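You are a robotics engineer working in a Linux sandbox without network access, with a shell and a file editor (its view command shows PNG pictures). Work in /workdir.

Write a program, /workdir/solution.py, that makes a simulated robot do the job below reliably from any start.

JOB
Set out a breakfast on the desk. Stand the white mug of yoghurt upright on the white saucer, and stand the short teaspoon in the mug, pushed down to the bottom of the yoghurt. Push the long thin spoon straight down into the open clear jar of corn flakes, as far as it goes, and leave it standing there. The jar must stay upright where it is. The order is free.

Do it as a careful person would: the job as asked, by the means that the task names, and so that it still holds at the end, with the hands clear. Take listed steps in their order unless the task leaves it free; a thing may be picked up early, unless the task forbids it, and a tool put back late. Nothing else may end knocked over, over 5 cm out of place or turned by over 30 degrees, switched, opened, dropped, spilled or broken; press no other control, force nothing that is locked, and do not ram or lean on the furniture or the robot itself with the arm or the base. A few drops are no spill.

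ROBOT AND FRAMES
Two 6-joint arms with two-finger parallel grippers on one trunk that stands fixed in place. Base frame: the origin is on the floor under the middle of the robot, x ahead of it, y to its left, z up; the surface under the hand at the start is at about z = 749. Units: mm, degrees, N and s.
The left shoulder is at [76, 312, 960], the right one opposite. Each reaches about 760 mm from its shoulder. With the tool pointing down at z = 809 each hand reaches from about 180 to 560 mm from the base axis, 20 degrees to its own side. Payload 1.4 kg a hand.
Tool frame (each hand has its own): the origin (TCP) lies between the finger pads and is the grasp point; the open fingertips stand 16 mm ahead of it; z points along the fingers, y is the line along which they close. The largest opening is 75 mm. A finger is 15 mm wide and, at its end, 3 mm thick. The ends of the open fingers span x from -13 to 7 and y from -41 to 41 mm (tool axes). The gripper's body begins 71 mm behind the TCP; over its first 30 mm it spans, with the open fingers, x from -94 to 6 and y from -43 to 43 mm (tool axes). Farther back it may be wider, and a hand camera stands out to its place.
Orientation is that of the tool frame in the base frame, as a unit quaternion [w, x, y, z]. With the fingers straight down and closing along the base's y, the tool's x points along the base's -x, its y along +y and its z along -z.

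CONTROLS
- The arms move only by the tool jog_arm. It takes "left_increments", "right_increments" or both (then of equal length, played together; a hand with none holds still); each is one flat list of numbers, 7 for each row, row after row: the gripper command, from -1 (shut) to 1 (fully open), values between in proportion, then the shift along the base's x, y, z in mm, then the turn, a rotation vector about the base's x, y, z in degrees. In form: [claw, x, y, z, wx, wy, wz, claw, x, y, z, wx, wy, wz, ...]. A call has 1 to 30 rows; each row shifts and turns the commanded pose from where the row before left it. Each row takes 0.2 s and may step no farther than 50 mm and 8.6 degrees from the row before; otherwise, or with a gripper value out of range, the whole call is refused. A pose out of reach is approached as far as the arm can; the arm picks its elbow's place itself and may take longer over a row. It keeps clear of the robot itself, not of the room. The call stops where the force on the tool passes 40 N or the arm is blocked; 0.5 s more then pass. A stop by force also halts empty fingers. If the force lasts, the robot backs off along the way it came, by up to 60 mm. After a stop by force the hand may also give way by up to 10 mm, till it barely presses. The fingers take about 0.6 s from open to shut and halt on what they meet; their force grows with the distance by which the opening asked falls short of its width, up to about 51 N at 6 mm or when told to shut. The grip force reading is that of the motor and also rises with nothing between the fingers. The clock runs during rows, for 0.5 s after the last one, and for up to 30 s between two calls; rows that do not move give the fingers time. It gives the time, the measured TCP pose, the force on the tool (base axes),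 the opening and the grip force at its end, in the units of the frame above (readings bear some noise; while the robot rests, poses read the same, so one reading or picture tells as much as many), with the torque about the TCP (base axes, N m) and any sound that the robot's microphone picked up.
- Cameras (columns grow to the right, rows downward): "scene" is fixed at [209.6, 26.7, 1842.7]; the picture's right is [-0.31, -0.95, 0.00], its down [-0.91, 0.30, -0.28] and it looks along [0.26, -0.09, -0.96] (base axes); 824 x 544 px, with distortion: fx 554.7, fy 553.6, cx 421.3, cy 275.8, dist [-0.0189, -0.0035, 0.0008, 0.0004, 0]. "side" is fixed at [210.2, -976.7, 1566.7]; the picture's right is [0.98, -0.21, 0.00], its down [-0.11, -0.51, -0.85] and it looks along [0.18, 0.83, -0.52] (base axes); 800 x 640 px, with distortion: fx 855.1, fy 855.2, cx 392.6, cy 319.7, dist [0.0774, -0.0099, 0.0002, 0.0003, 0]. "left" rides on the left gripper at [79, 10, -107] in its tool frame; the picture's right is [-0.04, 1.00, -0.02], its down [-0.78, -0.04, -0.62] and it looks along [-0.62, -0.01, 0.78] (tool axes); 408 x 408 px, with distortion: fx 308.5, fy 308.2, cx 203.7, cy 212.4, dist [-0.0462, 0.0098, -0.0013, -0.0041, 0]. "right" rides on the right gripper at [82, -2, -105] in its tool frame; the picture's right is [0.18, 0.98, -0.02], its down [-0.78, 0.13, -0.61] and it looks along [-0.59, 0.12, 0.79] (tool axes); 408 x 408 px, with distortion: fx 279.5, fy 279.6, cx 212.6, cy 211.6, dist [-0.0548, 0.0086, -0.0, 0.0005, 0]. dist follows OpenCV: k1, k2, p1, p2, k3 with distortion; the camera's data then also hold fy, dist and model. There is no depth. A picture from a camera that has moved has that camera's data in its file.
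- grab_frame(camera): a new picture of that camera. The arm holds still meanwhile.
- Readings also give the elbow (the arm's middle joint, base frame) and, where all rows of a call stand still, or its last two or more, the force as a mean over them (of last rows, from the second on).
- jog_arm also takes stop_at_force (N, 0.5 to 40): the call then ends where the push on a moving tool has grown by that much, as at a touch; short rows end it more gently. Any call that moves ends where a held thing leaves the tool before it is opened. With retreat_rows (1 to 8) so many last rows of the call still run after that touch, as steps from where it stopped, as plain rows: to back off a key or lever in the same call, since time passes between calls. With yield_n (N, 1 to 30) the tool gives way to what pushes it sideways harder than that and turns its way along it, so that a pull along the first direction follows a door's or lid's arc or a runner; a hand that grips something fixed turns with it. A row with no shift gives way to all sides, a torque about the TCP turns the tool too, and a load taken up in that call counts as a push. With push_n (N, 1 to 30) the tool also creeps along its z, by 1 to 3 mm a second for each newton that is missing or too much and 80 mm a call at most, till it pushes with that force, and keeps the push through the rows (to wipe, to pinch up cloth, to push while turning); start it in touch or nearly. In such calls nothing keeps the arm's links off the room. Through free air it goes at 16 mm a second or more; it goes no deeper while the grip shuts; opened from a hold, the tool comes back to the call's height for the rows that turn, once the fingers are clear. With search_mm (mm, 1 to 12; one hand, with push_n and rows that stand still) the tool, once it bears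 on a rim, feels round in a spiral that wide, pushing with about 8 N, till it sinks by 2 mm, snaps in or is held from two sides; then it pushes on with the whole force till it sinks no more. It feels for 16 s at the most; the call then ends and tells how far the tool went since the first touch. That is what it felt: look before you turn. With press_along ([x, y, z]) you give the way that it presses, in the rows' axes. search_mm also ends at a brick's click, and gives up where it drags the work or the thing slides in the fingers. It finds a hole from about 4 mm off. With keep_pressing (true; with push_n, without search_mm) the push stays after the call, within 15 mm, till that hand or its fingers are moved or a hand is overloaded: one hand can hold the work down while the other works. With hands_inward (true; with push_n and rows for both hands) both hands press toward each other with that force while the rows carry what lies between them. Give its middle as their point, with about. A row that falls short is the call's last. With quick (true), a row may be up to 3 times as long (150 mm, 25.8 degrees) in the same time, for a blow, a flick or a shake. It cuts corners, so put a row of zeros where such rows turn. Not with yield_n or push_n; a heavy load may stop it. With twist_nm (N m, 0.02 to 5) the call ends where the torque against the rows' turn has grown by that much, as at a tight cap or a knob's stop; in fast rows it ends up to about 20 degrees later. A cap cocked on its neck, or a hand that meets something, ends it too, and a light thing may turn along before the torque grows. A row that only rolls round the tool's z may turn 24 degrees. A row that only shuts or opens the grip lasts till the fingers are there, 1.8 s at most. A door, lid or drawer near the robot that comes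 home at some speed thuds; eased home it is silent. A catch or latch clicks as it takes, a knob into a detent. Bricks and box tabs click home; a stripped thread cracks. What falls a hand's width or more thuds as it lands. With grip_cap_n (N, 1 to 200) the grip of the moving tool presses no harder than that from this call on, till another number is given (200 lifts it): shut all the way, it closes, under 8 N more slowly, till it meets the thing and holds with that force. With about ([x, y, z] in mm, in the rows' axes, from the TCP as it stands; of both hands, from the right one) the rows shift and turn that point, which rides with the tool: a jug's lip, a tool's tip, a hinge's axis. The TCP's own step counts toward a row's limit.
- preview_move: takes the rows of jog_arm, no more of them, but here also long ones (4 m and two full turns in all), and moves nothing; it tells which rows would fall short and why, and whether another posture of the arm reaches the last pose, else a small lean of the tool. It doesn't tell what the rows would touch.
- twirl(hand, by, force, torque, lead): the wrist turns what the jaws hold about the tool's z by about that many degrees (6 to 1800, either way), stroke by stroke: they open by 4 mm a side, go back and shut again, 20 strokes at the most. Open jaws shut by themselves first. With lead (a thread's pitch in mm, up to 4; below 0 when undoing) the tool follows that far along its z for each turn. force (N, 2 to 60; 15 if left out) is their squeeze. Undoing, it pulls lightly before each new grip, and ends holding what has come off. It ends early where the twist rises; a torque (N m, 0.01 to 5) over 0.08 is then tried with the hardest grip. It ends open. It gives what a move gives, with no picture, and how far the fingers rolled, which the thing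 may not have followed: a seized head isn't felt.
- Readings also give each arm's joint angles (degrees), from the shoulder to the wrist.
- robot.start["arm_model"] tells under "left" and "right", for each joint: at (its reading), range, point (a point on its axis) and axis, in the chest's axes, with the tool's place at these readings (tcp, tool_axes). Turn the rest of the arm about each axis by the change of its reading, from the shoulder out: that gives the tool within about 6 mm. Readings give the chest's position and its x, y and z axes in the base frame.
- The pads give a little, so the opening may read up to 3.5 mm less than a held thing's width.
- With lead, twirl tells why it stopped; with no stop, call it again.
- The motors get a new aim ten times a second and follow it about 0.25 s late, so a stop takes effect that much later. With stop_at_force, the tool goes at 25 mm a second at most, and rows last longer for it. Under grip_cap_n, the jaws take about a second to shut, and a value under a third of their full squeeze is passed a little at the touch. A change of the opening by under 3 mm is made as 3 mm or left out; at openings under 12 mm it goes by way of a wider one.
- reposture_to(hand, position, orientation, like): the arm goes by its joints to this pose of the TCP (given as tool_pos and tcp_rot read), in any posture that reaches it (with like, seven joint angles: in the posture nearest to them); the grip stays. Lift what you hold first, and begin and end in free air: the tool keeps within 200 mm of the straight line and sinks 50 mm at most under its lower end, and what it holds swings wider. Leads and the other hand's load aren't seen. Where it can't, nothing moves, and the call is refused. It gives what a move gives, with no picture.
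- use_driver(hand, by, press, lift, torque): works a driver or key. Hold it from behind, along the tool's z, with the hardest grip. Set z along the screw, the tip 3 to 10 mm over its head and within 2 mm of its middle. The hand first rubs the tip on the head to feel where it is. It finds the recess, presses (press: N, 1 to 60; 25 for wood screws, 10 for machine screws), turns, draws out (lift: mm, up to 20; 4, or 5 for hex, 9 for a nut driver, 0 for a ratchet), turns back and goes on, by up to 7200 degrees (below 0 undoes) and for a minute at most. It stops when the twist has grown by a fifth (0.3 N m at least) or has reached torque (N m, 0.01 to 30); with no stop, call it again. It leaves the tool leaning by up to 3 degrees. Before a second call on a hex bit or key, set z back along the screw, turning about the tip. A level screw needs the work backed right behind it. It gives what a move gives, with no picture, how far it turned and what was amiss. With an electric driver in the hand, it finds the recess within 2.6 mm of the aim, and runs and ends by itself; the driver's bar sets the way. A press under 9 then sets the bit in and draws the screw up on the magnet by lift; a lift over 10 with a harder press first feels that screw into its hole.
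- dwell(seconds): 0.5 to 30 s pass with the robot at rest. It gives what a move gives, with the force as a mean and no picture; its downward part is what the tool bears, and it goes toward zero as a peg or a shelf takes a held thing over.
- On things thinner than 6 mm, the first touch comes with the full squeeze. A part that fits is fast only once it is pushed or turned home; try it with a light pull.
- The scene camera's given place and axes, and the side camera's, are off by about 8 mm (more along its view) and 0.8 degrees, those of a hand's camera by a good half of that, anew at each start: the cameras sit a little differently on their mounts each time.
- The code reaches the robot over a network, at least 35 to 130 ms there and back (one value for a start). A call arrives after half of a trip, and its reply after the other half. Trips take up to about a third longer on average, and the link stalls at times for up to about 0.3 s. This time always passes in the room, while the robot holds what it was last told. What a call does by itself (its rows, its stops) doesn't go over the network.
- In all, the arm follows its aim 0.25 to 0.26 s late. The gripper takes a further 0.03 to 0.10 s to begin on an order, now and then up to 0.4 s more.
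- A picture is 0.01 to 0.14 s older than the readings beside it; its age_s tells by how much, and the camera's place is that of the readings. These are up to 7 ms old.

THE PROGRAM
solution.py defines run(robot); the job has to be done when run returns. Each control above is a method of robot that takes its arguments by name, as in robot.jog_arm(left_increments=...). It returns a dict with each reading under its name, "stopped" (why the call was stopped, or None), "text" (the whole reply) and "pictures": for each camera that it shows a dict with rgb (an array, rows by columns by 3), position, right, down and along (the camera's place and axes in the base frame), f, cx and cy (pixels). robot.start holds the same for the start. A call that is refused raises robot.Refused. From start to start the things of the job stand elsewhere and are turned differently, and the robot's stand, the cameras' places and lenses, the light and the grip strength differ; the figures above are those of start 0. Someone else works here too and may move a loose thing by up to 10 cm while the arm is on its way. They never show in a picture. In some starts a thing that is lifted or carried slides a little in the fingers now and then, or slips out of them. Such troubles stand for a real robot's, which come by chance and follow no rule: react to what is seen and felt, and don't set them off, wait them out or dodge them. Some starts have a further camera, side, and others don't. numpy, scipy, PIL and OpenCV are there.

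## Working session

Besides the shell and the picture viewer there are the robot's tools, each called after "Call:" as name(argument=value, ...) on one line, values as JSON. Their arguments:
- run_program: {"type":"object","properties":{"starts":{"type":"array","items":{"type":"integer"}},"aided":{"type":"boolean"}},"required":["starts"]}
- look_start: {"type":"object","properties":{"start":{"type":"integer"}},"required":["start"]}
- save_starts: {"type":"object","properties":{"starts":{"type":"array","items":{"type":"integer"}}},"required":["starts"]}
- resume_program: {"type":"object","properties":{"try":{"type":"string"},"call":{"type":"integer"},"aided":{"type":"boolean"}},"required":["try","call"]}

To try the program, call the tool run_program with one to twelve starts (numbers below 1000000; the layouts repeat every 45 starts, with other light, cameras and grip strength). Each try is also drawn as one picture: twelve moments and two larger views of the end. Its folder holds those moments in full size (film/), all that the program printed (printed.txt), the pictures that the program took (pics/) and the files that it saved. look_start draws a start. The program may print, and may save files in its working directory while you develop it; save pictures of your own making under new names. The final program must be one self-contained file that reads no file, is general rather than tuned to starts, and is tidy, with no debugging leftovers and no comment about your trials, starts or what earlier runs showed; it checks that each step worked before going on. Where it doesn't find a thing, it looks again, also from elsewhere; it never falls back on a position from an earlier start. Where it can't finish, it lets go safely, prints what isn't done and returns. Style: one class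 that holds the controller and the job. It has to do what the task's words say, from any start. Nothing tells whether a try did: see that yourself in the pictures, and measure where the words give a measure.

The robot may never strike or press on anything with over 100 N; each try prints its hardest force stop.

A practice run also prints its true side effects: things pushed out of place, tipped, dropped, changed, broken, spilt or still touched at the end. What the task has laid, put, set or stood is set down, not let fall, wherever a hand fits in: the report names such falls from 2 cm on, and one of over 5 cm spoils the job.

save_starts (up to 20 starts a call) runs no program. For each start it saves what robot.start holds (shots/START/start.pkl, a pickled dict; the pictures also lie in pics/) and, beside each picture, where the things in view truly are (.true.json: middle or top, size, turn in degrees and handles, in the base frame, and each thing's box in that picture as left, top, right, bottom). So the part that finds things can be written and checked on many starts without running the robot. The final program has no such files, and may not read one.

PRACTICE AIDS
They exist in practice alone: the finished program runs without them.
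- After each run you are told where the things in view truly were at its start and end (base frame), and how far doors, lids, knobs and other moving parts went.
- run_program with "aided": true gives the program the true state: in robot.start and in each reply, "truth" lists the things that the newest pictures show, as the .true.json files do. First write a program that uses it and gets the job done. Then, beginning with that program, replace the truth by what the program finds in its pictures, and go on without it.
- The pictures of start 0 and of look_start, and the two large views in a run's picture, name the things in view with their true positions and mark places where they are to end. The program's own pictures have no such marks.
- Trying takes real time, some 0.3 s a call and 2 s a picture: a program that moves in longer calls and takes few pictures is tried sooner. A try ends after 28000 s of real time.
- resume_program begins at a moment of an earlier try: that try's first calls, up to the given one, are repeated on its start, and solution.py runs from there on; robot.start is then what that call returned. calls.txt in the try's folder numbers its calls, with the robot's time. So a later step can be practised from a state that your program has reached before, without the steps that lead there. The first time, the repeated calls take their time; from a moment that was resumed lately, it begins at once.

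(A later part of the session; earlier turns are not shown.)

```bash
cd /workdir; wc -l src/*.py; cat src/00_head.py src/10_kin.py
```

```text
  144 src/00_head.py
   74 src/10_kin.py
  214 src/20_vis.py
  163 src/25_scene.py
  112 src/27_reg.py
  179 src/30_plan.py
  521 src/40_core.py
 1407 total
"""Set out a breakfast: mug on the saucer, teaspoon in the mug, long spoon in the jar.

The scene camera maps the desk. Each hand picture is registered to that map by the pattern of
the desk top, which tells where the hand truly is. Grasps and paths are searched against a
model of the arms and of what stands on the desk. Units: mm, degrees, N, s.
"""
from collections import Counter
from functools import partial
from itertools import product
from types import SimpleNamespace

import cv2
import numpy as np
from scipy.optimize import least_squares
from scipy.sparse.csgraph import dijkstra
from scipy.spatial.transform import Rotation

# The arms.
SIDE = {"left": 1, "right": -1}
SHOULDER_Z = 959.9
LINKS = ((20, 0, 0), (0, 0, 264), (-60, 0, 245), (0, 0, 74), (0, 0, 0))
JOINT_AXES = (2, 1, 1, 1, 0, 2)
WRIST_TO_TCP = np.array([44.0, 0.0, 166.3])
JOINT_MIN = np.array([-140.0, -60, 28, -85, -85, -115])
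JOINT_MAX = np.array([140.0, 115, 165, 86, 85, 115])
JOINT_SCALE = np.array([20.0, 20, 25, 35, 35, 45])
JOINT_SPARE = np.array([5.0, 4, 15, 3.5, 4, 4])
JOINT_GIVE = np.array([0.72, 0.72, 0.72, 5.7, 5.7, 5.7]) / 1000  # degrees per N mm
FOLDS = ((-30, 112, 62), (-42, 120, 62))
HAND_OUTLINE = ((-35, 0, -55, 75), (80, 0, -117, 35))
FULL_OPEN = 75.0
FINGER_CORNERS = np.array([[-13.0, 0, 16], [7, 0, 16]])

# The things, at their nominal sizes.
DESK_HALF = np.array([245.0, 448.0])
MUG_RADIUS, MUG_HEIGHT, YOGHURT_LEVEL = 39.0, 94.0, 67.0
JAR_RADIUS, JAR_HEIGHT = 50.0, 150.0
SAUCER_RADIUS, SAUCER_HEIGHT = 72.0, 21.0
SPOON_LENGTH = {"long spoon": 216.0, "teaspoon": 151.0}
ROUND_THINGS = {"saucer": (SAUCER_RADIUS, SAUCER_HEIGHT), "lid": (44.0, 16.0),
                "mug": (MUG_RADIUS, MUG_HEIGHT), "timer": (32.0, 62.0),
                "jar": (JAR_RADIUS, JAR_HEIGHT), "fan": (104.0, 58.0)}
GOALS = {"long spoon": "jar", "mug": "saucer", "teaspoon": "mug"}
FLOORS = {"jar": 4.0, "saucer": 9.0, "mug": 7.0}
MUG_WEIGHT, TOUCH_FORCE, PLUNGE_FORCE = 5.0, 3.0, 5.0
WELL_PLAY = 10.0
FAN_HUB, FAN_RADIUS = 265.0, 138.0
FAN_YAWS = np.arange(-180.0, 180.0, 6.0)

# Handling: the opening on the way down, heights above the desk, and the room to keep.
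OPENING = 44.0
HOVER, SKIM_HEIGHT, CARRY_HEIGHT = 40.0, 17.0, 40.0
LEAST_ROOM, TIGHT_ROOM, AMPLE_ROOM = 1.0, 10.0, 30.0
DETOUR_COST = 8.0
MOST_SETBACKS, MOST_ROUNDS = 15, 60

# Flakes barely hold a spoon up, so it stands near enough to the rim to be caught by it at once.
OFFSET_AND_LEAN = {"long spoon": (18.0, 3.5), "teaspoon": (0.0, 0.0)}

# How deep the fingers reach below the mug's rim, by the tool's lean from straight down.
RIM_DEPTHS = {0: 18, 20: 19, 40: 20, 50: 20, 57: 19, 63: 17, 69: 14, 75: 11}

# How far off the scene camera, the desk's height and each arm may be before they are calibrated.
DESK_HEIGHT = 749.0
SCENE_DOUBT = np.array([0.8, 0.8, 0.8, 8, 8, 14, 8])
ARM_DOUBT = np.array([0.7, 1, 0.3, 8, 5, 4, 1, 1, 1.2, 1.5, 2, 4, 0.6, 0.6, 0.6, 1.5, 1, 2])

# Channels of a picture, as weights on the logarithms of red, green and blue; ANY is any contrast.
PALE, WHITE, YELLOW, LIGHT, ANY = range(5)
CHANNELS = np.array([[-1, 1, 0], [-0.5, 0, 1], [0, 1, -1], [0, 1, 0]], np.float32)

UP = np.array([0.0, 0.0, 1.0])


def pose(rotation=(0, 0, 0), shift=(0, 0, 0)):
    """A 4 x 4 pose from a rotation vector and a shift."""
    out = np.eye(4)
    out[:3, :3] = cv2.Rodrigues(np.radians(np.array(rotation, float)))[0]
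    out[:3, 3] = shift
    return out


def hinge(axis, angles, shift=(0, 0, 0)):
    """Poses turned about the x, y or z axis (0, 1, 2), one for each angle."""
    angles = np.radians(angles)
    out = np.tile(np.eye(4), np.shape(angles) + (1, 1))
    i, j = (axis + 1) % 3, (axis + 2) % 3
    out[..., i, i] = out[..., j, j] = np.cos(angles)
    out[..., j, i] = np.sin(angles)
    out[..., i, j] = -np.sin(angles)
    out[..., :3, 3] = shift
    return out


def standing(places):
    """The poses of upright things from their places (x, y, z, yaw)."""
    places = np.asarray(places, float)
    return hinge(2, places[..., 3], places[..., :3])


def shifted(frame, shift):
    return pose(shift=shift) @ frame


def inverse(frame):
    return np.linalg.inv(frame)


def carry(frames, points):
    """Points given in one or many frames, expressed in the frames' parent."""
    points = np.atleast_2d(points)
    return points @ np.swapaxes(frames[..., :3, :3], -1, -2) + frames[..., None, :3, 3]


def turn_between(start, end):
    return np.degrees(Rotation.from_matrix(end[:3, :3] @ start[:3, :3].T).as_rotvec())


def length(vectors):
    return np.linalg.norm(vectors, axis=-1)


def bearing(vectors):
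    vectors = np.asarray(vectors)
    return np.degrees(np.arctan2(vectors[..., 1], vectors[..., 0]))


def wrapped(angles):
    return (angles + 180) % 360 - 180


def ring(radius, height, first=-180, last=170, count=36):
    angles = np.radians(np.linspace(first, last, count))
    return np.c_[radius * np.cos(angles), radius * np.sin(angles), np.full(count, height)]


def lattice(*axes):
    return np.stack(np.meshgrid(*axes, indexing="ij"), -1).reshape(-1, len(axes)).astype(float)


def chain(start, end, count):
    return np.linspace(start, end, count)



def arm_model(hand, errors):
    """An arm with given errors of its base, its joint readings and its tool."""
    shoulder = np.array([60.0, 300.0 * SIDE[hand], SHOULDER_Z])
    return SimpleNamespace(base=pose(errors[:3], shoulder + errors[3:6]), offsets=errors[6:12],
                           tool=pose(errors[12:15], WRIST_TO_TCP + errors[15:]))


def link_frames(arm, joints):
    """The frames of an arm's six links at these joint readings; the last is the tool frame."""
    frames, frame = [], arm.base
    for k, offset in enumerate(((0, 0, 0),) + LINKS):
        frame = frame @ hinge(JOINT_AXES[k], joints[..., k] + arm.offsets[k], offset)
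        frames.append(frame)
    frames[-1] = frame @ arm.tool
    return frames


def tool_pose(arm, joints):
    return link_frames(arm, joints)[-1]


def joints_for(arm, tools):
    """The elbow-up joint readings for tool poses; out of reach, the elbow is beyond its limit."""
    wrists = inverse(arm.base) @ tools @ inverse(arm.tool)
    swing = bearing(wrists[..., :2, 3])
    local = hinge(2, -swing) @ wrists
    yaw = -np.degrees(np.arcsin(np.clip(local[..., 1, 2], -1, 1)))
    pitch = np.arctan2(local[..., 0, 2], local[..., 2, 2]) % (2 * np.pi)
    roll = bearing((hinge(0, -yaw) @ hinge(1, -np.degrees(pitch)) @ local)[..., :2, 0])
    out = local[..., 0, 3] - LINKS[0][0] - LINKS[3][2] * np.sin(pitch)
    up = local[..., 2, 3] - LINKS[3][2] * np.cos(pitch)
    upper, fore = length(LINKS[1]), length(LINKS[2])
    cosine = (out ** 2 + up ** 2 - upper ** 2 - fore ** 2) / (2 * upper * fore)
    bend = np.arccos(np.clip(cosine, -1, 1))
    shoulder = np.arctan2(out, up) - np.arctan2(fore * np.sin(bend), upper + fore * np.cos(bend))
    elbow = bend - np.arctan2(LINKS[2][0], LINKS[2][2])
    lifts = np.degrees([shoulder, elbow, pitch - shoulder - elbow])
    return np.stack([swing, *lifts, yaw, roll], -1) - arm.offsets


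def joint_room(joints):
    """Degrees left to the nearest joint limit; negative where a posture is impossible."""
    return np.minimum(joints - JOINT_MIN, JOINT_MAX - joints).min(-1)


def finger_balls(opening):
    """Balls (x, y, z, radius) that fill the two fingers, in the tool frame."""
    finger = np.vstack([chain((4, 2, 13, 3), (-8, 2, 13, 3), 3),
                        chain((3, 3, 5, 4), (-14, 3, 5, 4), 3),
                        chain((2, 4, -5, 5), (-22, 4, -5, 5), 4),
                        chain((-1, 7, -18, 8), (-31, 6, -20, 7), 4),
                        chain((-4, 10, -34, 11), (-45, 9, -38, 10), 3),
                        chain((-7, 13, -54, 15), (-72, 11, -58, 14), 4)])
    finger[:, 1] += opening / 2
    return np.vstack([finger, finger * [1, -1, 1, 1]])


def arm_balls(arm, joints, tips):
    """Balls that fill the arm, the hand with its camera, and the tips given in the tool frame."""
    links = ([(0, 0, -15, 48)],
             np.vstack([chain((0, 0, 0, 45), (0, 0, 210, 42), 5), [(0, 0, 264, 55)]]),
             np.vstack([[(-45, 0, 35, 52)], chain((-60, 0, 85, 42), (-60, 0, 205, 34), 4)]),
             [(0, 0, 0, 42), (-35, 0, 40, 34), (-68, 0, 74, 42)],
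             chain((0, 0, -15, 34), (0, 0, 60, 33), 4),
             np.vstack([lattice([-10, -44, -78], [-26, 0, 26], [-82], [19]), [(90, 0, -117, 26)],
                        chain((0, 0, -126, 11), (68, 0, -120, 13), 5)]),
             tips)
    frames, placed = link_frames(arm, joints), []
    for frame, balls in zip(frames + frames[-1:], map(np.array, links)):
        centres = carry(frame, balls[:, :3])
        placed.append(np.concatenate([centres, 0 * centres[..., :1] + balls[:, 3:]], -1))
    return np.concatenate(placed[:5], -2), placed[5], placed[6]
```

```bash
cd /workdir; cat src/20_vis.py src/25_scene.py
```

```text
def make_view(picture):
    """A picture's channels with its lens and the camera pose that was reported for it."""
    axes = np.c_[picture["right"], picture["down"], picture["along"]]
    camera = pose(np.degrees(Rotation.from_matrix(axes).as_rotvec()), picture["position"])
    smooth = cv2.GaussianBlur(np.asarray(picture["rgb"], np.float32), (0, 0), 0.6)
    return SimpleNamespace(
        channels=np.log(smooth + 10) @ CHANNELS.T, reported=camera, camera=camera,
        focal=np.array([picture["f"], picture.get("fy", picture["f"])]),
        centre=np.array([picture["cx"], picture["cy"]]), dist=picture.get("dist", np.zeros(5)),
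        hidden=np.zeros(smooth.shape[:2], np.uint8))


def project(view, points, camera=None):
    """The pixels of points; what lies far outside the field of view lands off the picture."""
    camera = view.camera if camera is None else camera
    local = (points - camera[:3, 3]) @ camera[:3, :3]
    depth = np.maximum(local[..., 2], 1.0)
    x, y = local[..., 0] / depth, local[..., 1] / depth
    shrink = np.minimum(1, 1.6 / np.maximum(np.hypot(x, y), 1e-6))
    x, y = x * shrink, y * shrink
    k1, k2, p1, p2, k3 = view.dist
    r2 = x * x + y * y
    gain = 1 + r2 * (k1 + r2 * (k2 + r2 * k3))
    bent = (x * gain + 2 * p1 * x * y + p2 * (r2 + 2 * x * x),
            y * gain + 2 * p2 * x * y + p1 * (r2 + 2 * y * y))
    return np.stack(bent, -1) * view.focal + view.centre


def sample(image, pixels):
    """An image's values at a table of pixels; NaN outside of it."""
    return cv2.remap(image, pixels.astype(np.float32), None, cv2.INTER_LINEAR,
                     borderValue=(np.nan,) * 4)


def visible_channels(view):
    return np.where(view.hidden[..., None] > 0, np.float32(np.nan), view.channels)


def cover_balls(view, mask, balls, margin):
    sizes = view.focal[0] * (balls[:, 3] + margin) / length(balls[:, :3] - view.camera[:3, 3])
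    for pixel, size in zip(project(view, balls[:, :3]), sizes):
        cv2.circle(mask, (int(pixel[0]), int(pixel[1])), int(size) + 1, 1, -1)


def pairs(inner, outer, channel, step):
    """Rows of a template: the channel is higher by about step at inner than at outer."""
    return np.c_[inner, outer, np.full(len(inner), channel), np.full(len(inner), step)]


def edge(points, outward, gap, channel, step):
    outward = gap * np.asarray(outward) / length(outward)[..., None]
    return pairs(points - outward, points + outward, channel, step)


def round_edge(radius, height, gap, channel, step, slope=0, arc=(-180, 170, 36)):
    return edge(ring(radius, height, *arc), ring(1, slope, *arc), gap, channel, step)


def seam(points, outward, gap):
    """An edge with any contrast across it and none along it."""
    return np.vstack([edge(points, outward, gap, ANY, 0.06),
                      edge(points, np.gradient(points, axis=0), gap / 2, ANY, -0.12)])


def flanks(radius, low, high, distance, count=7):
    """Points and outward normals of the two sides of a cylinder seen from that far along -x."""
    back = min(radius / distance, 0.9)
    for side in (-1, 1):
        way = np.array([-back, side * np.sqrt(1 - back ** 2), 0])
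        yield radius * way + chain(low * UP, high * UP, count), way


def spoon_outline(name):
    """Points and outward normals round a spoon that lies with its bowl toward +x."""
    half = SPOON_LENGTH[name] / 2
    bowl = ring(1, 0, -140, 140, 15)
    points = [bowl * [19, 11.5, 0] + [half - 19, 0, 4.5], chain((-half, -3, 2), (-half, 3, 2), 4)]
    normals = [bowl * [11.5, 19, 0], np.tile([-1, 0, 0], (4, 1))]
    for side in (-1, 1):
        points.append(chain((4 - half, 6 * side, 2), (half - 46, 2.8 * side, 2), 12))
        normals.append(np.tile([0, side, 0], (12, 1)))
    return np.vstack(points), np.vstack(normals)


def template(name, gap, distance=np.inf):
    """How a thing stands out from the desk. Round things are described as seen from -x."""
    far, near = (-90, 90, 19), (115, 245, 9)
    if name in SPOON_LENGTH:
        parts = [edge(*spoon_outline(name), gap, WHITE, 0.25)]
    elif name == "saucer":
        parts = [round_edge(68, 20, gap, WHITE, 0.3), round_edge(68, 20, gap, LIGHT, 0.3)]
    elif name == "lid":
        parts = [round_edge(44, 12, gap + 1, YELLOW, 0.6),
                 pairs(ring(20, 16), ring(56, 8), LIGHT, 0.5)]
    elif name == "timer":
        parts = [pairs(ring(r, 60), ring(48, 35), PALE, -1.0) for r in (8, 23)]
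    elif name == "mug":
        parts = [round_edge(MUG_RADIUS - 0.5, MUG_HEIGHT - 1, gap, WHITE, 0.25, 0.5, far),
                 round_edge(MUG_RADIUS - 2, 3, gap, PALE, 0.25, -0.5, near),
                 *(edge(*flank, gap, PALE, 0.2) for flank in flanks(MUG_RADIUS, 20, 88, distance)),
                 pairs(ring(26, MUG_HEIGHT, 90, 270, 10), ring(60, 0, 90, 270, 10), WHITE, 0.7),
                 pairs(ring(36, MUG_HEIGHT, 90, 270, 10), ring(60, 0, 90, 270, 10), LIGHT, 0.6)]
    elif name == "mug from above":
        arcs = ((MUG_RADIUS, MUG_HEIGHT - 1, 0, ()), (MUG_RADIUS - 7, YOGHURT_LEVEL, 0, far),
                (MUG_RADIUS - 2, 3, -0.5, (100, 260, 17)))
        parts = [seam(ring(r, z, *arc), ring(1, slope, *arc), gap) for r, z, slope, arc in arcs]
    elif name == "mug from aside":
        parts = [seam(*flank, gap) for flank in flanks(38, 40, 91, distance, 24)]
        parts.append(seam(ring(38, MUG_HEIGHT, *far), ring(1, 1, *far), gap))
    elif name == "handle":
        line, sides = chain((45, 0, 76), (63, 0, 73), 5), np.array([[0, -1, 0], [0, 1, 0]])
        parts = [pairs(line, line + 15 * side, WHITE, 0.4) for side in sides]
        parts += [seam(line + 6 * side, side, 2) for side in sides]
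    elif name == "jar":
        parts = [round_edge(42.5, JAR_HEIGHT, gap, PALE, 0.12, 0.5, (-40, 40, 7)),
                 round_edge(JAR_RADIUS, 122, gap, PALE, 0.12, 0.2, far),
                 round_edge(JAR_RADIUS - 1, 5, gap, PALE, 0.12, -0.5, near),
                 *(edge(*flank, gap, PALE, 0.12) for flank in flanks(JAR_RADIUS, 15, 115, distance))]
    elif name == "flakes":
        parts = [pairs(ring(14, 105, count=12), ring(46, 105, count=12), YELLOW, 0.4)]
    elif name == "fan":
        parts = [round_edge(104, 5, gap, PALE, 0.2), round_edge(104, 5, gap, LIGHT, -0.3)]
    elif name == "desk ends":
        parts = [edge(lattice(np.linspace(-230, 230, 20), [side * DESK_HALF[1]], [0]),
                      (0, side, 0), gap, PALE, -0.2) for side in (-1, 1)]
    else:
        parts = [edge(lattice([side * DESK_HALF[0]], np.linspace(-430, 430, 30), [0]),
                      (side, 0, 0), gap, PALE, -0.2) for side in (-1, 1)]
        parts.append(template("desk ends", gap))
    return np.vstack(parts)


def votes(view, rows, frames, slack=1):
    """How well each row of a template agrees with the picture, from -1 to 1, at each pose."""
    image, out = visible_channels(view), []
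    column, channel = np.arange(len(rows)), rows[:, 6].astype(int)
    for first in range(0, len(frames), 4000):
        some = frames[first:first + 4000]
        inner, outer = (sample(image, project(view, carry(some, rows[:, k:k + 3]))) for k in (0, 3))
        steps = np.dstack([inner - outer, length(inner - outer) - 0.07])
        out.append(np.tanh(steps[:, column, channel] / (slack * rows[:, 7])))
    return np.vstack(out)


def agreement(view, rows, frames, slack=1):
    return np.nan_to_num(votes(view, rows, frames, slack), nan=0.1 / slack).mean(1)


def climb(score, start, spread, rounds=7):
    """The best parameters near start, by a shrinking random search."""
    random = np.random.default_rng(0)
    best, spread = np.array(start, float), np.array(spread, float)
    for _ in range(rounds):
        tries = np.vstack([best, best + spread * random.normal(size=(120, len(best)))])
        best = tries[score(tries).argmax()]
        spread = spread * 0.6
    return best


def facing(view, name, places):
    """Template poses for places: a round thing turns its -x side to the camera."""
    places = np.array(places, float)
    if name.startswith(("mug", "jar")):
        places[:, 3] = bearing(places[:, :3] - view.camera[:3, 3])
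    return standing(places)


def match(view, name, places, gap, slack=1):
    distance = length(np.median(places[:, :2], 0) - view.camera[:2, 3])
    frames = facing(view, name, places)
    score = agreement(view, template(name, gap, max(distance, 100)), frames, slack)
    if name == "jar" and slack == 1:
        score += 0.5 * agreement(view, template("flakes", gap), frames)
    return score


def finest_gap(view, place):
    return max(1.2 * length(place[:3] - view.camera[:3, 3]) / view.focal[0], 1.2)


def outline_votes(view, name, place):
    distance = max(length(place[:2] - view.camera[:2, 3]), 100)
    rows = template(name, 1.5 * finest_gap(view, place), distance)
    return votes(view, rows, facing(view, name, place[None]))[0]


def refine(view, name, place, spread=4.0):
    """Fit a thing near a place: its new place, how well it fits and how much of it is in view."""
    fine = finest_gap(view, place)
    turn = {"desk": 0.15, "long spoon": 0.5, "teaspoon": 0.7}.get(name, 0)
    for gap, reach, slack in ((max(fine, spread), spread, 1), (fine, 0.4 * spread, 3)):
        place = climb(lambda tries: match(view, name, tries, gap, slack), place,
                      [reach, reach, 0, reach * turn], 5)
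    vote = outline_votes(view, name, place)
    seen = np.isfinite(vote)
    vote = vote[seen] if seen.any() else np.zeros(1)
    score = match(view, name, place[None], fine, 3 if name in SPOON_LENGTH else 1)[0]
    return SimpleNamespace(place=place, score=score, seen=seen.mean(), fit=vote.mean(),
                           unbroken=(vote > 0.2).mean())


def search(view, name, places, gap):
    """The best fit of a thing among coarsely spaced places."""
    scores, found = match(view, name, places, gap), []
    for _ in range(5):
        best = places[scores.argmax()]
        found.append(refine(view, name, best, gap))
        if name in SPOON_LENGTH:
            found.append(refine(view, name, found[-1].place + [0, 0, 0, 180], gap))
        near = length(places[:, :2] - best[:2]) < 3 * gap
        scores[near & (abs(wrapped(places[:, 3] - best[3])) < 30)] = -9
    return max(found, key=lambda one: one.score)


def bulk(name, place):
    """Points round each convex part of a thing."""
    frame = standing(place)
    if name in SPOON_LENGTH:
        half = SPOON_LENGTH[name] / 2
        parts = [lattice([-half, half], [-10, 10], [3])]
    elif name == "fan":
        head = [np.vstack([ring(r, x)[:, [2, 0, 1]] for r, x in rings]) + FAN_HUB * UP
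                for rings in (((134, 37), (100, 77), (100, -3)), ((54, -10), (50, -115)))]
        parts = head + [ring(104, 5), np.vstack([ring(25, 0), ring(25, FAN_HUB)]) - [35, 0, 0]]
    else:
        radius, height = ROUND_THINGS[name]
        parts = [np.vstack([ring(radius, 0), ring(radius, height)])]
        if name == "mug":
            parts.append(lattice([39, 72], [-7, 7], [20, 80]))
    return [carry(frame, part) for part in parts]


def find_desk(views, height):
    """The desk's place, x pointing to the wall. The first view finds it, all help with its ends."""
    places = lattice(np.arange(350, 750, 12), np.arange(-560, 560, 12), [height],
                     np.arange(-62, 63, 2))
    places = places[abs(places[:, 3] - bearing(places)) < 24]
    spots = lattice(np.arange(0, 950, 22), np.arange(-900, 900, 22), [height])
    pale = values_at(views[0], views[0].channels[..., PALE], spots)
    wood = spots[pale < np.nanpercentile(pale, [3, 70]) @ [0.6, 0.4]]
    inside = (abs(carry(inverse(standing(places)), wood[::2])[..., :2]) < DESK_HALF).all(2).mean(1)
    place = search(views[0], "desk", places[inside > 0.93 * inside.max()], 9).place
    line = carry(standing(place), lattice([0], np.arange(-150, 151, 3), [0]))
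    places = np.c_[line, np.full(len(line), place[3])]
    score = sum(agreement(view, template("desk ends", gap), standing(places))
                for view in views for gap in (8, 20))
    return places[score > score.max() - 0.01].mean(0)


def desk_spots(desk, step, border):
    half = DESK_HALF - border
    local = lattice(np.arange(-half[0], half[0], step), np.arange(-half[1], half[1], step), [0])
    return carry(standing(desk), local)


def values_at(view, image, points):
    pixels = project(view, points)
    return np.concatenate([sample(image, pixels[None, k:k + 30000])[0]
                           for k in range(0, len(pixels), 30000)])


def find_round(view, name, desk, others):
    """Search the desk for a round thing, away from the other things."""
    spots = desk_spots(desk, 6, 25)
    for other, place in others.items():
        if other in ROUND_THINGS:
            apart = ROUND_THINGS[other][0] + ROUND_THINGS[name][0] - 15
            spots = spots[length(spots[:, :2] - place[:2]) > apart]
    return search(view, name, np.c_[spots, np.zeros(len(spots))], 5)


def find_mug(view, desk, others):
    """Search the saucer for the mug, and then the desk; its yaw is that of its handle."""
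    found = None
    if "saucer" in others:
        offsets = lattice(range(-36, 37, 3), range(-36, 37, 3), [FLOORS["saucer"]], [0])
        found = search(view, "mug from above", others["saucer"] + offsets, 3)
    if found is None or found.fit < 0.26:
        found = find_round(view, "mug", desk, others)
        if found.fit < 0.49:
            return None
    yaws = np.arange(-180, 180, 2.0)
    score = agreement(view, template("handle", 0), hinge(2, yaws, found.place[:3]))
    return np.r_[found.place[:3], yaws[sum(np.roll(score, k) for k in range(-3, 4)).argmax()]]


def find_spoon(view, name, desk):
    """Search the desk for a lying spoon, starting from its thin bright streaks."""
    size = int(32 * view.focal[0] / length(desk[:3] - view.camera[:3, 3])) | 1
    disc = cv2.getStructuringElement(cv2.MORPH_ELLIPSE, (size, size))
    streaks = cv2.morphologyEx(view.channels[..., WHITE], cv2.MORPH_TOPHAT, disc)
    spots = desk_spots(desk, 3, 0)
    strength = np.nan_to_num(values_at(view, streaks * (view.hidden == 0), spots))
    spots = spots[np.argsort(-strength)[:900]]
    yaws = np.arange(-180, 180, 4.0)
    places = np.c_[np.repeat(spots, len(yaws), 0), np.tile(yaws, len(spots))]
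    return search(view, name, places, 4)


def fan_marks(view, desk):
    """A function that tells for fan places how well the picture shows cage, motor and foot."""
    image = visible_channels(view)
    wood = np.nanmedian(values_at(view, image, desk_spots(desk, 15, 0)), 0)
    light = view.channels[..., LIGHT]
    busy = cv2.blur(np.minimum(abs(light - cv2.medianBlur(light, 5)), 0.2), (9, 9))
    grey = (image[..., PALE] - wood[PALE] - 0.2) / 0.1
    wires = np.tanh(np.minimum((busy - 0.04) / 0.02, grey))
    dark = np.tanh(np.minimum((wood[LIGHT] + 0.1 - light) / 0.2, grey))
    cage = np.vstack([ring(r, x, -20, 200, 12)[:, [2, 0, 1]] for r, x in ((125, 37), (100, 62))])
    motor = lattice([-100, -75, -50], [-35, 0, 35], [0, 25])
    parts = ((wires, cage + FAN_HUB * UP), (np.fmax(dark, 0.5 * wires), motor + FAN_HUB * UP),
             (np.fmax(dark, wires), ring(92, 8, count=18)))

    def marks(places):
        values = [sample(mark, project(view, carry(standing(places), points)))
                  for mark, points in parts]
        return np.nan_to_num(np.hstack(values)).mean(1)

    return marks


def find_fan(view, desk):
    marks, spots = fan_marks(view, desk), desk_spots(desk, 10, 60)
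    score = np.max([marks(np.c_[spots, np.full(len(spots), yaw)]) for yaw in FAN_YAWS[::3]], 0)
    places = np.c_[spots, np.zeros(len(spots))]
    foot = search(view, "fan", places[score >= score.max() - 0.15], 6).place[:3]
    places = np.c_[np.tile(foot, (len(FAN_YAWS), 1)), FAN_YAWS]
    return places[marks(places).argmax()]


def without(view, things):
    """A copy of a view in which these things are masked."""
    hidden = view.hidden.copy()
    for name, place in things.items():
        for part in bulk(name, place):
            cv2.fillConvexPoly(hidden, cv2.convexHull(np.int32(project(view, part).round())), 1)
    return SimpleNamespace(**{**vars(view), "hidden": hidden})


def find_thing(view, name, desk, others):
    """The place of a thing beside the others, or None if the view doesn't show it."""
    if name in SPOON_LENGTH:
        found = find_spoon(without(view, others), name, desk)
        return found.place if found.unbroken > 0.87 and found.seen > 0.4 else None
    if name == "mug":
        return find_mug(view, desk, others)
    found = find_round(view, name, desk, others)
    return found.place if found.fit > 0.42 else None


def finger_template(opening, gap):
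    """The outline of the dark fingers as the hand camera sees it, in the tool frame."""
    rows = []
    for side in (-1, 1):
        mirror, out = np.array([1, side, 1]), [0, side * opening / 2, 0]
        for points, normal in ((chain((-8, 0.1, 14), (-40, 1.7, -22), 8), (0, -1, 0)),
                               (chain((6, 1.6, 16), (6, 2.4, 16), 4), (1, 0, 0.6)),
                               (chain((6, 3.2, 14), (6, 5.7, 0), 5), (0, 1, 0)),
                               (chain((6, 7.3, -10), (6, 21.5, -44), 8), (0, 1, 0))):
            rows.append(edge(points * mirror + out, normal * mirror, gap, LIGHT, -0.4))
    return np.vstack(rows)


def find_fingers(view, mount, opening):
    """The shift of the fingers against where the camera's reported mount puts them."""
    view = SimpleNamespace(**{**vars(view), "camera": mount, "hidden": 0 * view.hidden})
    shift, spread = np.zeros(3), 4.0
    for gap in (2.0, 1.0, 0.5):
        rows = finger_template(opening, gap)

        def score(tries):
            return agreement(view, rows, hinge(2, 0 * tries[:, 0], tries)) - 2e-4 * length(tries) ** 2

        shift, spread = climb(score, shift, [spread] * 3), spread / 2
    return shift, agreement(view, finger_template(opening, 1.0), pose(shift=shift)[None])[0]
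```

```bash
cd /workdir; sed -n 1,420p src/40_core.py
```

```text
class Breakfast:
    """The controller and the job. A step that goes wrong raises RuntimeError and is begun anew."""

    def __init__(self, robot):
        self.robot, self.reply = robot, robot.start
        self.aim = {hand: self.joints(hand) for hand in SIDE}
        self.opening = dict.fromkeys(SIDE, FULL_OPEN)
        self.arm = {hand: arm_model(hand, 0 * ARM_DOUBT) for hand in SIDE}
        pictures = self.reply["pictures"]
        self.mount = {hand: inverse(self.tool(hand)) @ make_view(pictures[hand]).camera
                      for hand in SIDE}
        self.scene = make_view(pictures["scene"])
        self.height, self.desk, self.things = DESK_HEIGHT, None, {}
        self.sightings, self.calibrated, self.parked, self.done = [], set(), set(), set()
        self.setbacks, self.doubted, self.failed, self.held = Counter(), {}, [], None
        self.first_views = [self.view(camera, pictures[camera]) for camera in ("scene", *SIDE)]

    # Where the arms are.

    def joints(self, hand):
        joints = np.delete(np.array(self.reply[hand + "_joint angles"], float), 2)
        joints[4] -= 90
        joints[[0, 4, 5]] *= -SIDE[hand]
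        return joints

    def tool(self, hand):
        return tool_pose(self.arm[hand], self.joints(hand))

    def width(self, hand):
        return self.reply[hand + "_width"]

    def above(self, hand, tool):
        return self.tool(hand)[2, 3] - tool[2, 3]

    def tips(self, hand):
        """Balls that fill the fingers and what they hold, in the tool frame."""
        tips = finger_balls(max(self.opening[hand], self.width(hand)))
        if self.held and self.held.hand == hand:
            load = thing_balls(self.held.name)
            tips = np.vstack([tips, np.c_[carry(inverse(self.held.hold), load[:, :3]), load[:, 3]]])
        return tips

    # Seeing.

    def view(self, camera, picture=None):
        """A picture, placed as well as is known, with the robot's own parts masked."""
        view = make_view(picture or self.robot.grab_frame(camera=camera)["pictures"][camera])
        view.camera = (self.tool(camera) @ self.mount[camera] if camera in SIDE
                       else self.scene.camera)
        for hand in SIDE:
            links, body, tips = arm_balls(self.arm[hand], self.joints(hand), self.tips(hand))
            if camera == "scene":
                cover_balls(view, view.hidden, np.vstack([links, body, tips]),
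                            4 if hand in self.calibrated else 14)
            elif camera == hand:
                cover_balls(view, view.hidden, np.vstack([body[:9], tips]), 4)
        return view

    def survey(self, views):
        """Map the desk and what is on it; further views help where the scene view fails."""
        self.scene = views[0]
        self.desk = find_desk([self.scene] + self.first_views[1:], self.height)
        found = {"fan": find_fan(self.scene, self.desk)}
        for name in [*ROUND_THINGS, *sorted(SPOON_LENGTH, key=lambda spoon: spoon in self.done)]:
            for view in views:
                place = None if name in found else find_thing(view, name, self.desk, found)
                if place is not None:
                    found[name] = place
        wanted = set(GOALS) | {GOALS[name] for name in set(GOALS) - self.done}
        obstacles = {name: place for name, place in self.things.items() if name not in wanted}
        self.things = {**obstacles, **found}

    def calibrate(self, hand):
        """Show the desk to a hand's camera from several sides, and fit the arm to the pictures."""
        shots = []
        for posture in self.viewpoints(hand, 6):
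            self.travel(hand, posture)
            self.jog(hand, self.aim[hand])
            shots.append((self.joints(hand), self.view(hand)))
        shift = max((find_fingers(view, self.mount[hand], self.width(hand)) for _, view in shots),
                    key=lambda found: found[1])[0]
        self.mount[hand] = shifted(self.mount[hand], -shift)
        for joints, view in shots:
            spots = shared_spots(view, self.scene, self.desk)
            if spots:
                self.sightings.append((hand, joints, view, *spots))
        self.scene.camera, self.height, self.arm = adjust(self.scene, self.mount, self.sightings)
        if sum(sighting[0] == hand for sighting in self.sightings) >= 4:
            self.calibrated.add(hand)
        for joints, view in shots:
            view.camera = tool_pose(self.arm[hand], joints) @ self.mount[hand]
        return [view for _, view in shots]

    def viewpoints(self, hand, count):
        """Roomy postures, unlike each other, from which the hand's camera looks at the desk."""
        random = np.random.default_rng(len(self.sightings))
        postures = random.uniform([-70, -10, 45, 10, -35, -75], [70, 60, 120, 80, 35, 75], (9000, 6))
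        cameras = tool_pose(self.arm[hand], postures) @ self.mount[hand]
        rays, heights = cameras[:, :3, :3] @ [0, -0.35, 1], cameras[:, 2, 3] - self.height
        spots = cameras[:, :3, 3] - rays * (heights / rays[:, 2])[:, None]
        on_desk = distance(room_solids(self.desk)["desk"], spots - 100 * UP) < -70
        in_scene = values_at(self.scene, np.float32(self.scene.hidden), spots) == 0
        postures = postures[on_desk & in_scene & (rays[:, 2] < -0.68) & (abs(heights - 220) < 80)]
        rooms = self.room(hand)(postures)
        postures = postures[rooms > (55 if (rooms > 55).sum() > 3 * count else 30)]
        if not len(postures):
            raise RuntimeError(f"the {hand} hand has no room to look at the desk")
        chosen = [self.joints(hand)]
        while len(chosen) <= min(count, len(postures)):
            chosen.append(postures[length((postures[:, None] - chosen) / JOINT_SCALE).min(1).argmax()])
        return sorted(chosen[1:], key=lambda posture: posture[5])

    def doubt(self, name):
        """Break off for a new look, unless such a look has just found the thing at this place."""
        doubted, self.doubted[name] = self.doubted.get(name, np.inf), self.things[name][:2]
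        if length(self.things[name][:2] - doubted) > 5:
            raise RuntimeError(f"the {name} is no longer where it was")

    def confirm(self, names):
        """Check by the scene camera that these things have stayed where they were."""
        views = self.scene, self.view("scene")
        for name in names:
            before, now = (outline_votes(view, name, self.things[name]) for view in views)
            telling = (before > 0.6) & np.isfinite(now)
            self.note("confirm", name, telling.sum(), now[telling].mean() if telling.any() else 0)
            if telling.sum() >= 6 and now[telling].mean() < 0.5:
                self.doubt(name)

    def close_look(self, hand, name):
        """Check a thing by the camera of the hand above it, and place a spoon more exactly."""
        view, place = self.view(hand), self.things[name]
        found = refine(view, "mug from aside" if name == "mug" else name, place)
        self.note("close look", name, found.place - place, found.fit, found.seen)
        if found.fit < (0.33 if name == "mug" else 0.5) or length((found.place - place)[:2]) > 14:
            self.doubt(name)
        elif name in SPOON_LENGTH:
            self.things[name] = found.place

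    def sight(self, hand, posture, points):
        """The share of some points that the scene camera would see past an arm."""
        mask = np.zeros(self.scene.hidden.shape, np.float32)
        balls = np.vstack(arm_balls(self.arm[hand], posture, self.tips(hand)))
        cover_balls(self.scene, mask, balls, 8 if self.held else 25)
        return 1 - np.nan_to_num(values_at(self.scene, mask, points)).mean()

    # Planning.

    def solids(self, hand):
        """All that an arm has to keep clear of, by name."""
        solids = room_solids(self.desk)
        for name, place in self.things.items():
            solids.update(thing_solids(name, place))
        for name in self.done & set(SPOON_LENGTH):
            solids[name] = [drum(standing(self.things[GOALS[name]]), 40, SPOON_LENGTH[name] + 10)]
        other, = set(SIDE) - {hand}
        links, _, outline = arm_balls(self.arm[other], self.joints(other), HAND_OUTLINE)
        solids["arm"] = [ball(row[:3], row[3]) for row in np.vstack([links, outline])]
        return solids

    def room(self, hand, touching=()):
        """The arm's clearance, as it is equipped now, as a function of its postures."""
        return partial(clearance, self.arm[hand], tips=self.tips(hand), solids=self.solids(hand),
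                       touching=touching)

    def rate(self, hand, name, tools, rise, moved=True):
        """The room for coming straight down to each tool pose, to take a thing or to leave it."""
        solids = {key: parts for key, parts in self.solids(hand).items()
                  if not (moved and key.startswith(name))}
        flat = tools.reshape(-1, 4, 4)
        rooms, left = np.full(len(flat), -99.0), np.arange(len(flat))
        rise = max(rise, HOVER)
        for height in (0, rise):
            joints = joints_for(self.arm[hand], shifted(flat[left], height * UP))
            left = left[joint_room(joints) > 0]
        rooms[left] = AMPLE_ROOM
        for height in np.linspace(0, rise, int(rise / 50) + 2):
            joints = joints_for(self.arm[hand], shifted(flat[left], height * UP))
            room = clearance(self.arm[hand], joints, finger_balls(OPENING), solids, ("desk", name))
            rooms[left] = np.minimum(rooms[left], room)
            left = left[room > 0]
        return rooms.reshape(tools.shape[:-2])

    def goal(self, name):
        """The poses in which a thing may end, and the height from which it comes down into them."""
        host = GOALS[name]
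        frames = hinge(2, np.arange(0, 360, 10), self.things[host][:3] + FLOORS[host] * UP)
        if name == "mug":
            return frames, CARRY_HEIGHT - FLOORS[host]
        offset, lean = OFFSET_AND_LEAN[name]
        return (frames @ hinge(1, lean, (offset, 0, 0)) @ hinge(1, 90, SPOON_LENGTH[name] / 2 * UP),
                ROUND_THINGS[host][1] - FLOORS[host] + 25)

    def elbow_room(self, name, frames):
        """How far a thing would be from the other things in each of these poses."""
        parts = [part for other, place in self.things.items() if other != name
                 for parts in thing_solids(other, place).values() for part in parts]
        balls = thing_balls(name)
        return (distance(parts, carry(frames, balls[:, :3])) - balls[:, 3]).min(-1)

    def free_poses(self, name):
        """Poses on the desk in which a thing would be free and in sight of the scene camera."""
        spots, yaws = desk_spots(self.desk, 35, 45), np.arange(0, 360, 15)
        frames = hinge(2, np.tile(yaws, len(spots)), np.repeat(spots, len(yaws), 0))
        frames = frames[self.elbow_room(name, frames) > 20]
        points = carry(frames, thing_balls(name)[:, :3] * [1, 1, 0])
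        on_desk = distance(room_solids(self.desk)["desk"], points - 100 * UP) < -35
        view = without(self.scene, {k: place for k, place in self.things.items() if k != name})
        in_sight = sample(np.float32(view.hidden), project(view, points)) == 0
        return frames[(on_desk & in_sight).all(1)]

    def options(self, hand, name):
        """Every grasp of a thing, with the room that a hand has to take it and to finish."""
        takes, holds, costs, risks = grasps(name)
        origin, (frames, rise) = standing(self.things[name]), self.goal(name)
        taking = self.rate(hand, name, origin @ takes, HOVER, moved=False)
        turned = self.elbow_room(name, origin @ takes @ inverse(holds))
        taking[turned < min(self.elbow_room(name, origin), 0) - 6] = -99
        unique, index = np.unique(holds, axis=0, return_inverse=True)
        ending = self.rate(hand, name, frames[:, None] @ unique, rise).max(0)[index.ravel()]
        costs += 3 * (hand not in self.calibrated)
        costs += sum(1.5 * alike(takes, plan.take) for plan in self.failed if plan.hand == hand)
        return SimpleNamespace(hand=hand, takes=takes, holds=holds, taking=taking, ending=ending,
                               costs=costs, final_costs=costs + risks)

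    def plans(self, name):
        """Ways to bring a thing to its goal or, if those are tight, to a better place first."""
        def plan(option, k, value, frames, rise):
            return SimpleNamespace(name=name, hand=option.hand, take=option.takes[k], worth=value,
                                   hold=option.holds[k], origin=standing(self.things[name]),
                                   frames=frames, rise=rise, final=len(frames) > 1)

        options, plans = [self.options(hand, name) for hand in SIDE], []
        for option in options:
            values = worth(np.minimum(option.taking, option.ending), option.final_costs)
            plans.append(plan(option, values.argmax(), values.max(), *self.goal(name)))
        stops = self.free_poses(name)
        if max(one.worth for one in plans) > AMPLE_ROOM - 2 * DETOUR_COST or not len(stops):
            return plans

        def stop_values(option, rooms, costs):
            for k in best_few(option.holds, worth(rooms, costs)):
                room = self.rate(option.hand, name, stops @ option.holds[k], HOVER)
                yield k, worth(np.minimum(room, rooms[k]), costs[k]) + 0.05 * room

        onward = np.full(len(stops), -999.0)
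        for option in options:
            for _, values in stop_values(option, option.ending, option.final_costs):
                onward = np.maximum(onward, values)
        way = sum(length(stops[:, :3, 3] - self.things[end][:3]) for end in (name, GOALS[name]))
        rise = SKIM_HEIGHT if name == "mug" else HOVER
        if name == "mug":
            passing = np.tile(standing(self.things[name]), (8, len(stops), 1, 1))
            passing[..., :3, 3] = chain(stops[:, :3, 3], self.things[name][:3], 9)[:8]
            way += 300 * (self.elbow_room(name, passing).min(0) < 5)
        for option in options:
            for k, values in stop_values(option, option.taking, option.costs):
                best = (values + onward - 0.02 * way).argmax()
                value = min(values[best], onward[best]) - DETOUR_COST
                plans.append(plan(option, k, value, stops[[best]], rise))
        return plans

    # Moving.

    def jog(self, hand, aims, pace=1.0, rest=0):
        """Play a path of joint aims, easing in and out."""
        self.parked.discard(hand)
        nominal = arm_model(hand, 0 * ARM_DOUBT)
        aims = polyline(np.vstack([self.aim[hand], aims]), JOINT_SCALE)
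        aims = np.clip(aims, JOINT_MIN - JOINT_SPARE, JOINT_MAX + JOINT_SPARE)
        way = length(np.diff(tool_pose(nominal, aims)[:, :3, 3], axis=0)) / 28
        effort = np.r_[0, np.cumsum(np.maximum(way, length(np.diff(aims, axis=0)) / 5))]
        for count in range(int(effort[-1] / pace) + 2, 999):
            speed = np.minimum(np.minimum(np.arange(count), np.arange(count)[::-1]) + 1, 3)
            marks = effort[-1] * np.r_[0, np.cumsum(speed)] / speed.sum()
            tools = tool_pose(nominal, np.transpose([np.interp(marks, effort, a) for a in aims.T]))
            turns = [turn_between(a, b) for a, b in zip(tools, tools[1:])]
            rows = np.c_[np.diff(tools[:, :3, 3], axis=0), turns]
            if length(turns).max() < 8 and length(rows[:, :3]).max() < 40:
                break
        rows = np.vstack([rows, np.zeros((rest, 6))])
        rows = np.c_[np.full(len(rows), 2 * self.opening[hand] / FULL_OPEN - 1), rows]
        self.aim[hand] = aims[-1]
        for first in range(0, len(rows), 30):
            some = rows[first:first + 30].ravel().tolist()
            self.reply = self.robot.jog_arm(**{hand + "_increments": some})
            if self.reply["stopped"]:
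                self.aim[hand] = self.joints(hand)
                raise RuntimeError(self.reply["stopped"])
        if self.held and self.width(self.held.hand) < 1.5:
            raise RuntimeError(f"the {self.held.name} is not in the fingers")

    def grip(self, hand, opening):
        self.opening[hand] = opening
        self.jog(hand, self.aim[hand], rest=3)

    def travel(self, hand, joints, pace=1.0):
        """Go to a posture by a way that is clear."""
        room = self.room(hand)
        for margin in (35, 22, 12):
            path = route(self.joints(hand), joints, room, JOINT_SCALE, margin)
            if path is not None:
                return self.jog(hand, path[1:], pace)
        raise RuntimeError(f"no clear way for the {hand} arm")

    def step(self, hand, tool):
        """Add to the aim what the joints lack of a pose, which makes up for friction and load."""
        lack = joints_for(self.arm[hand], tool) - self.joints(hand)
        self.jog(hand, self.aim[hand] + lack, 0.4)
        self.note("   step", self.tool(hand)[:3, 3] - tool[:3, 3], turn_between(tool, self.tool(hand)),
                  "z %.1f" % (self.tool(hand)[2, 3] - self.height), self.reply[hand + "_contact_force"], self.width(hand))

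    def settle(self, hand, tool, within=2.0):
        for _ in range(5):
            now = self.tool(hand)
            if max(length((now - tool)[:3, 3]), 2.5 * length(turn_between(now, tool))) < within:
                break
            self.step(hand, tool)

    def slide(self, hand, tool, goal, firmness=40):
        """Follow the vertical through a pose to a height above it. False if the tool stalls over
        so many mm of aim on the way."""
        way, stalled = np.sign(goal - self.above(hand, tool)), 0
        while way * (goal - (height := self.above(hand, tool))) > 2:
            stride = min(np.clip(height / 2, 6, 18) if way < 0 else 18, abs(goal - height))
            self.step(hand, shifted(tool, (height + way * stride) * UP))
            stalled = max(stalled + stride - 1.5 * way * (self.above(hand, tool) - height), 0)
            if stalled > firmness:
                return False
        return True

    def bear(self, hand, force, point=FINGER_CORNERS[1]):
        """Aim so that the soft joints lift a point of the tool with a force, or press it down."""
        joints = self.joints(hand)
        heights = carry(tool_pose(self.arm[hand], joints + np.eye(7, 6)), point)[:, 0, 2]
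        self.jog(hand, joints + force * np.degrees(heights[:6] - heights[6]) * JOINT_GIVE, 0.4)

    def glide(self, hand, goal, lowest):
        """Carry the mug upright and as low as it can go, until it is above a pose."""
        hold = self.held.hold
        start, end = (np.r_[frame[:2, 3], bearing(frame[:2, 0])]
                      for frame in (self.tool(hand) @ inverse(hold), goal))
        end[2] = start[2] + wrapped(end[2] - start[2])
        flat_things = ["saucer", "lid", *set(SPOON_LENGTH) - self.done]

        def tools(places):
            return standing(np.insert(places, 2, self.height + height, axis=1)) @ hold

        for height, margin in product(sorted({lowest, CARRY_HEIGHT, 90, 180}), (22, 14, 8)):
            room = self.room(hand, ["desk"] + flat_things * (height >= CARRY_HEIGHT))
            path = route(start, end, lambda places: room(joints_for(self.arm[hand], tools(places))),
                         np.array([80.0, 80, 25]), margin)
            if path is not None:
                self.slide(hand, tools(path)[0], 0, 60)
                for tool in tools(path[::-3][::-1]):
                    self.settle(hand, tool, 8)
                return
        raise RuntimeError("no clear way for the mug")

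    def park(self, hand):
        """Fold an arm where it hides the least of the desk from the scene camera."""
        postures = np.array([[turn, *fold, 0, 0] for turn in range(-60, 61, 15) for fold in FOLDS])
        sights = [self.sight(hand, posture, desk_spots(self.desk, 40, 0)) for posture in postures]
        values = (np.minimum(self.room(hand)(postures), 60) + 300 * np.array(sights)
                  - abs(postures[:, 0] - 20 * SIDE[hand]) / 15)
        self.travel(hand, postures[values.argmax()])
        self.parked.add(hand)

    # The job.

    def pick(self, plan):
        """Come down on a thing, pinch it and lift it a little."""
        name, hand = plan.name, plan.hand
        hover = shifted(plan.origin @ plan.take, HOVER * UP)
        self.grip(hand, OPENING)
        self.travel(hand, joints_for(self.arm[hand], hover))
        self.settle(hand, hover, 3)
        self.confirm(set(FLOORS) & set(self.things))
        self.close_look(hand, name)
        tool = standing(self.things[name]) @ plan.take
        if not self.slide(hand, tool, 0 if name == "mug" else 10):
            self.slide(hand, tool, HOVER, 120)
            raise RuntimeError(f"the fingers don't get down to the {name}")
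        if name in SPOON_LENGTH:
            self.slide(hand, tool, -14, 8)
            self.bear(hand, -TOUCH_FORCE)
        self.note("down", self.above(hand, tool))
        self.held = plan
        del self.things[name]
        self.grip(hand, 0)
        self.note("shut", self.width(hand), self.reply[hand + "_gripper_force"])
        width = self.width(hand)
        if not 3 < width < (12.5 if plan.final and name in SPOON_LENGTH else 24):
            self.release(HOVER)
            raise RuntimeError(f"the fingers have no proper hold of the {name}")
        self.bear(hand, MUG_WEIGHT if name == "mug" else 0, inverse(plan.hold)[:3, 3])
        self.slide(hand, tool, SKIM_HEIGHT if name == "mug" else HOVER, 120)
        self.view(hand)
        if plan.final and self.width(hand) < 0.6 * width:
            raise RuntimeError(f"the {name} is sliding out of the fingers")

    def set_down(self, frames, rise, host=None):
        """Bring what is held into the roomiest of some poses, press it home and let it go."""
        name, hand, hold = self.held.name, self.held.hand, self.held.hold
        hosts = {host, GOALS.get(host)} & set(self.things)
        postures = joints_for(self.arm[hand], shifted(frames @ hold, rise * UP))
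        twists = 0.1 * abs(postures[:, 4]) + 0.02 * abs(postures[:, 5] - self.joints(hand)[5])
        values = worth(self.rate(hand, name, frames @ hold, rise), twists)
        for k, watched in product(np.flatnonzero(values > -90), hosts):
            outline = bulk(watched, self.things[watched])[0]
            values[k] += 25 * min(self.sight(hand, postures[k], outline), 0.3)
        frame = frames[values.argmax()]
        tool = frame @ hold
        if name == "mug":
            self.glide(hand, frame, CARRY_HEIGHT if self.held.final else SKIM_HEIGHT)
        else:
            self.travel(hand, joints_for(self.arm[hand], shifted(tool, rise * UP)), 0.8)
        self.settle(hand, shifted(tool, rise * UP), 3)
        if hosts:
            self.confirm(hosts)
```

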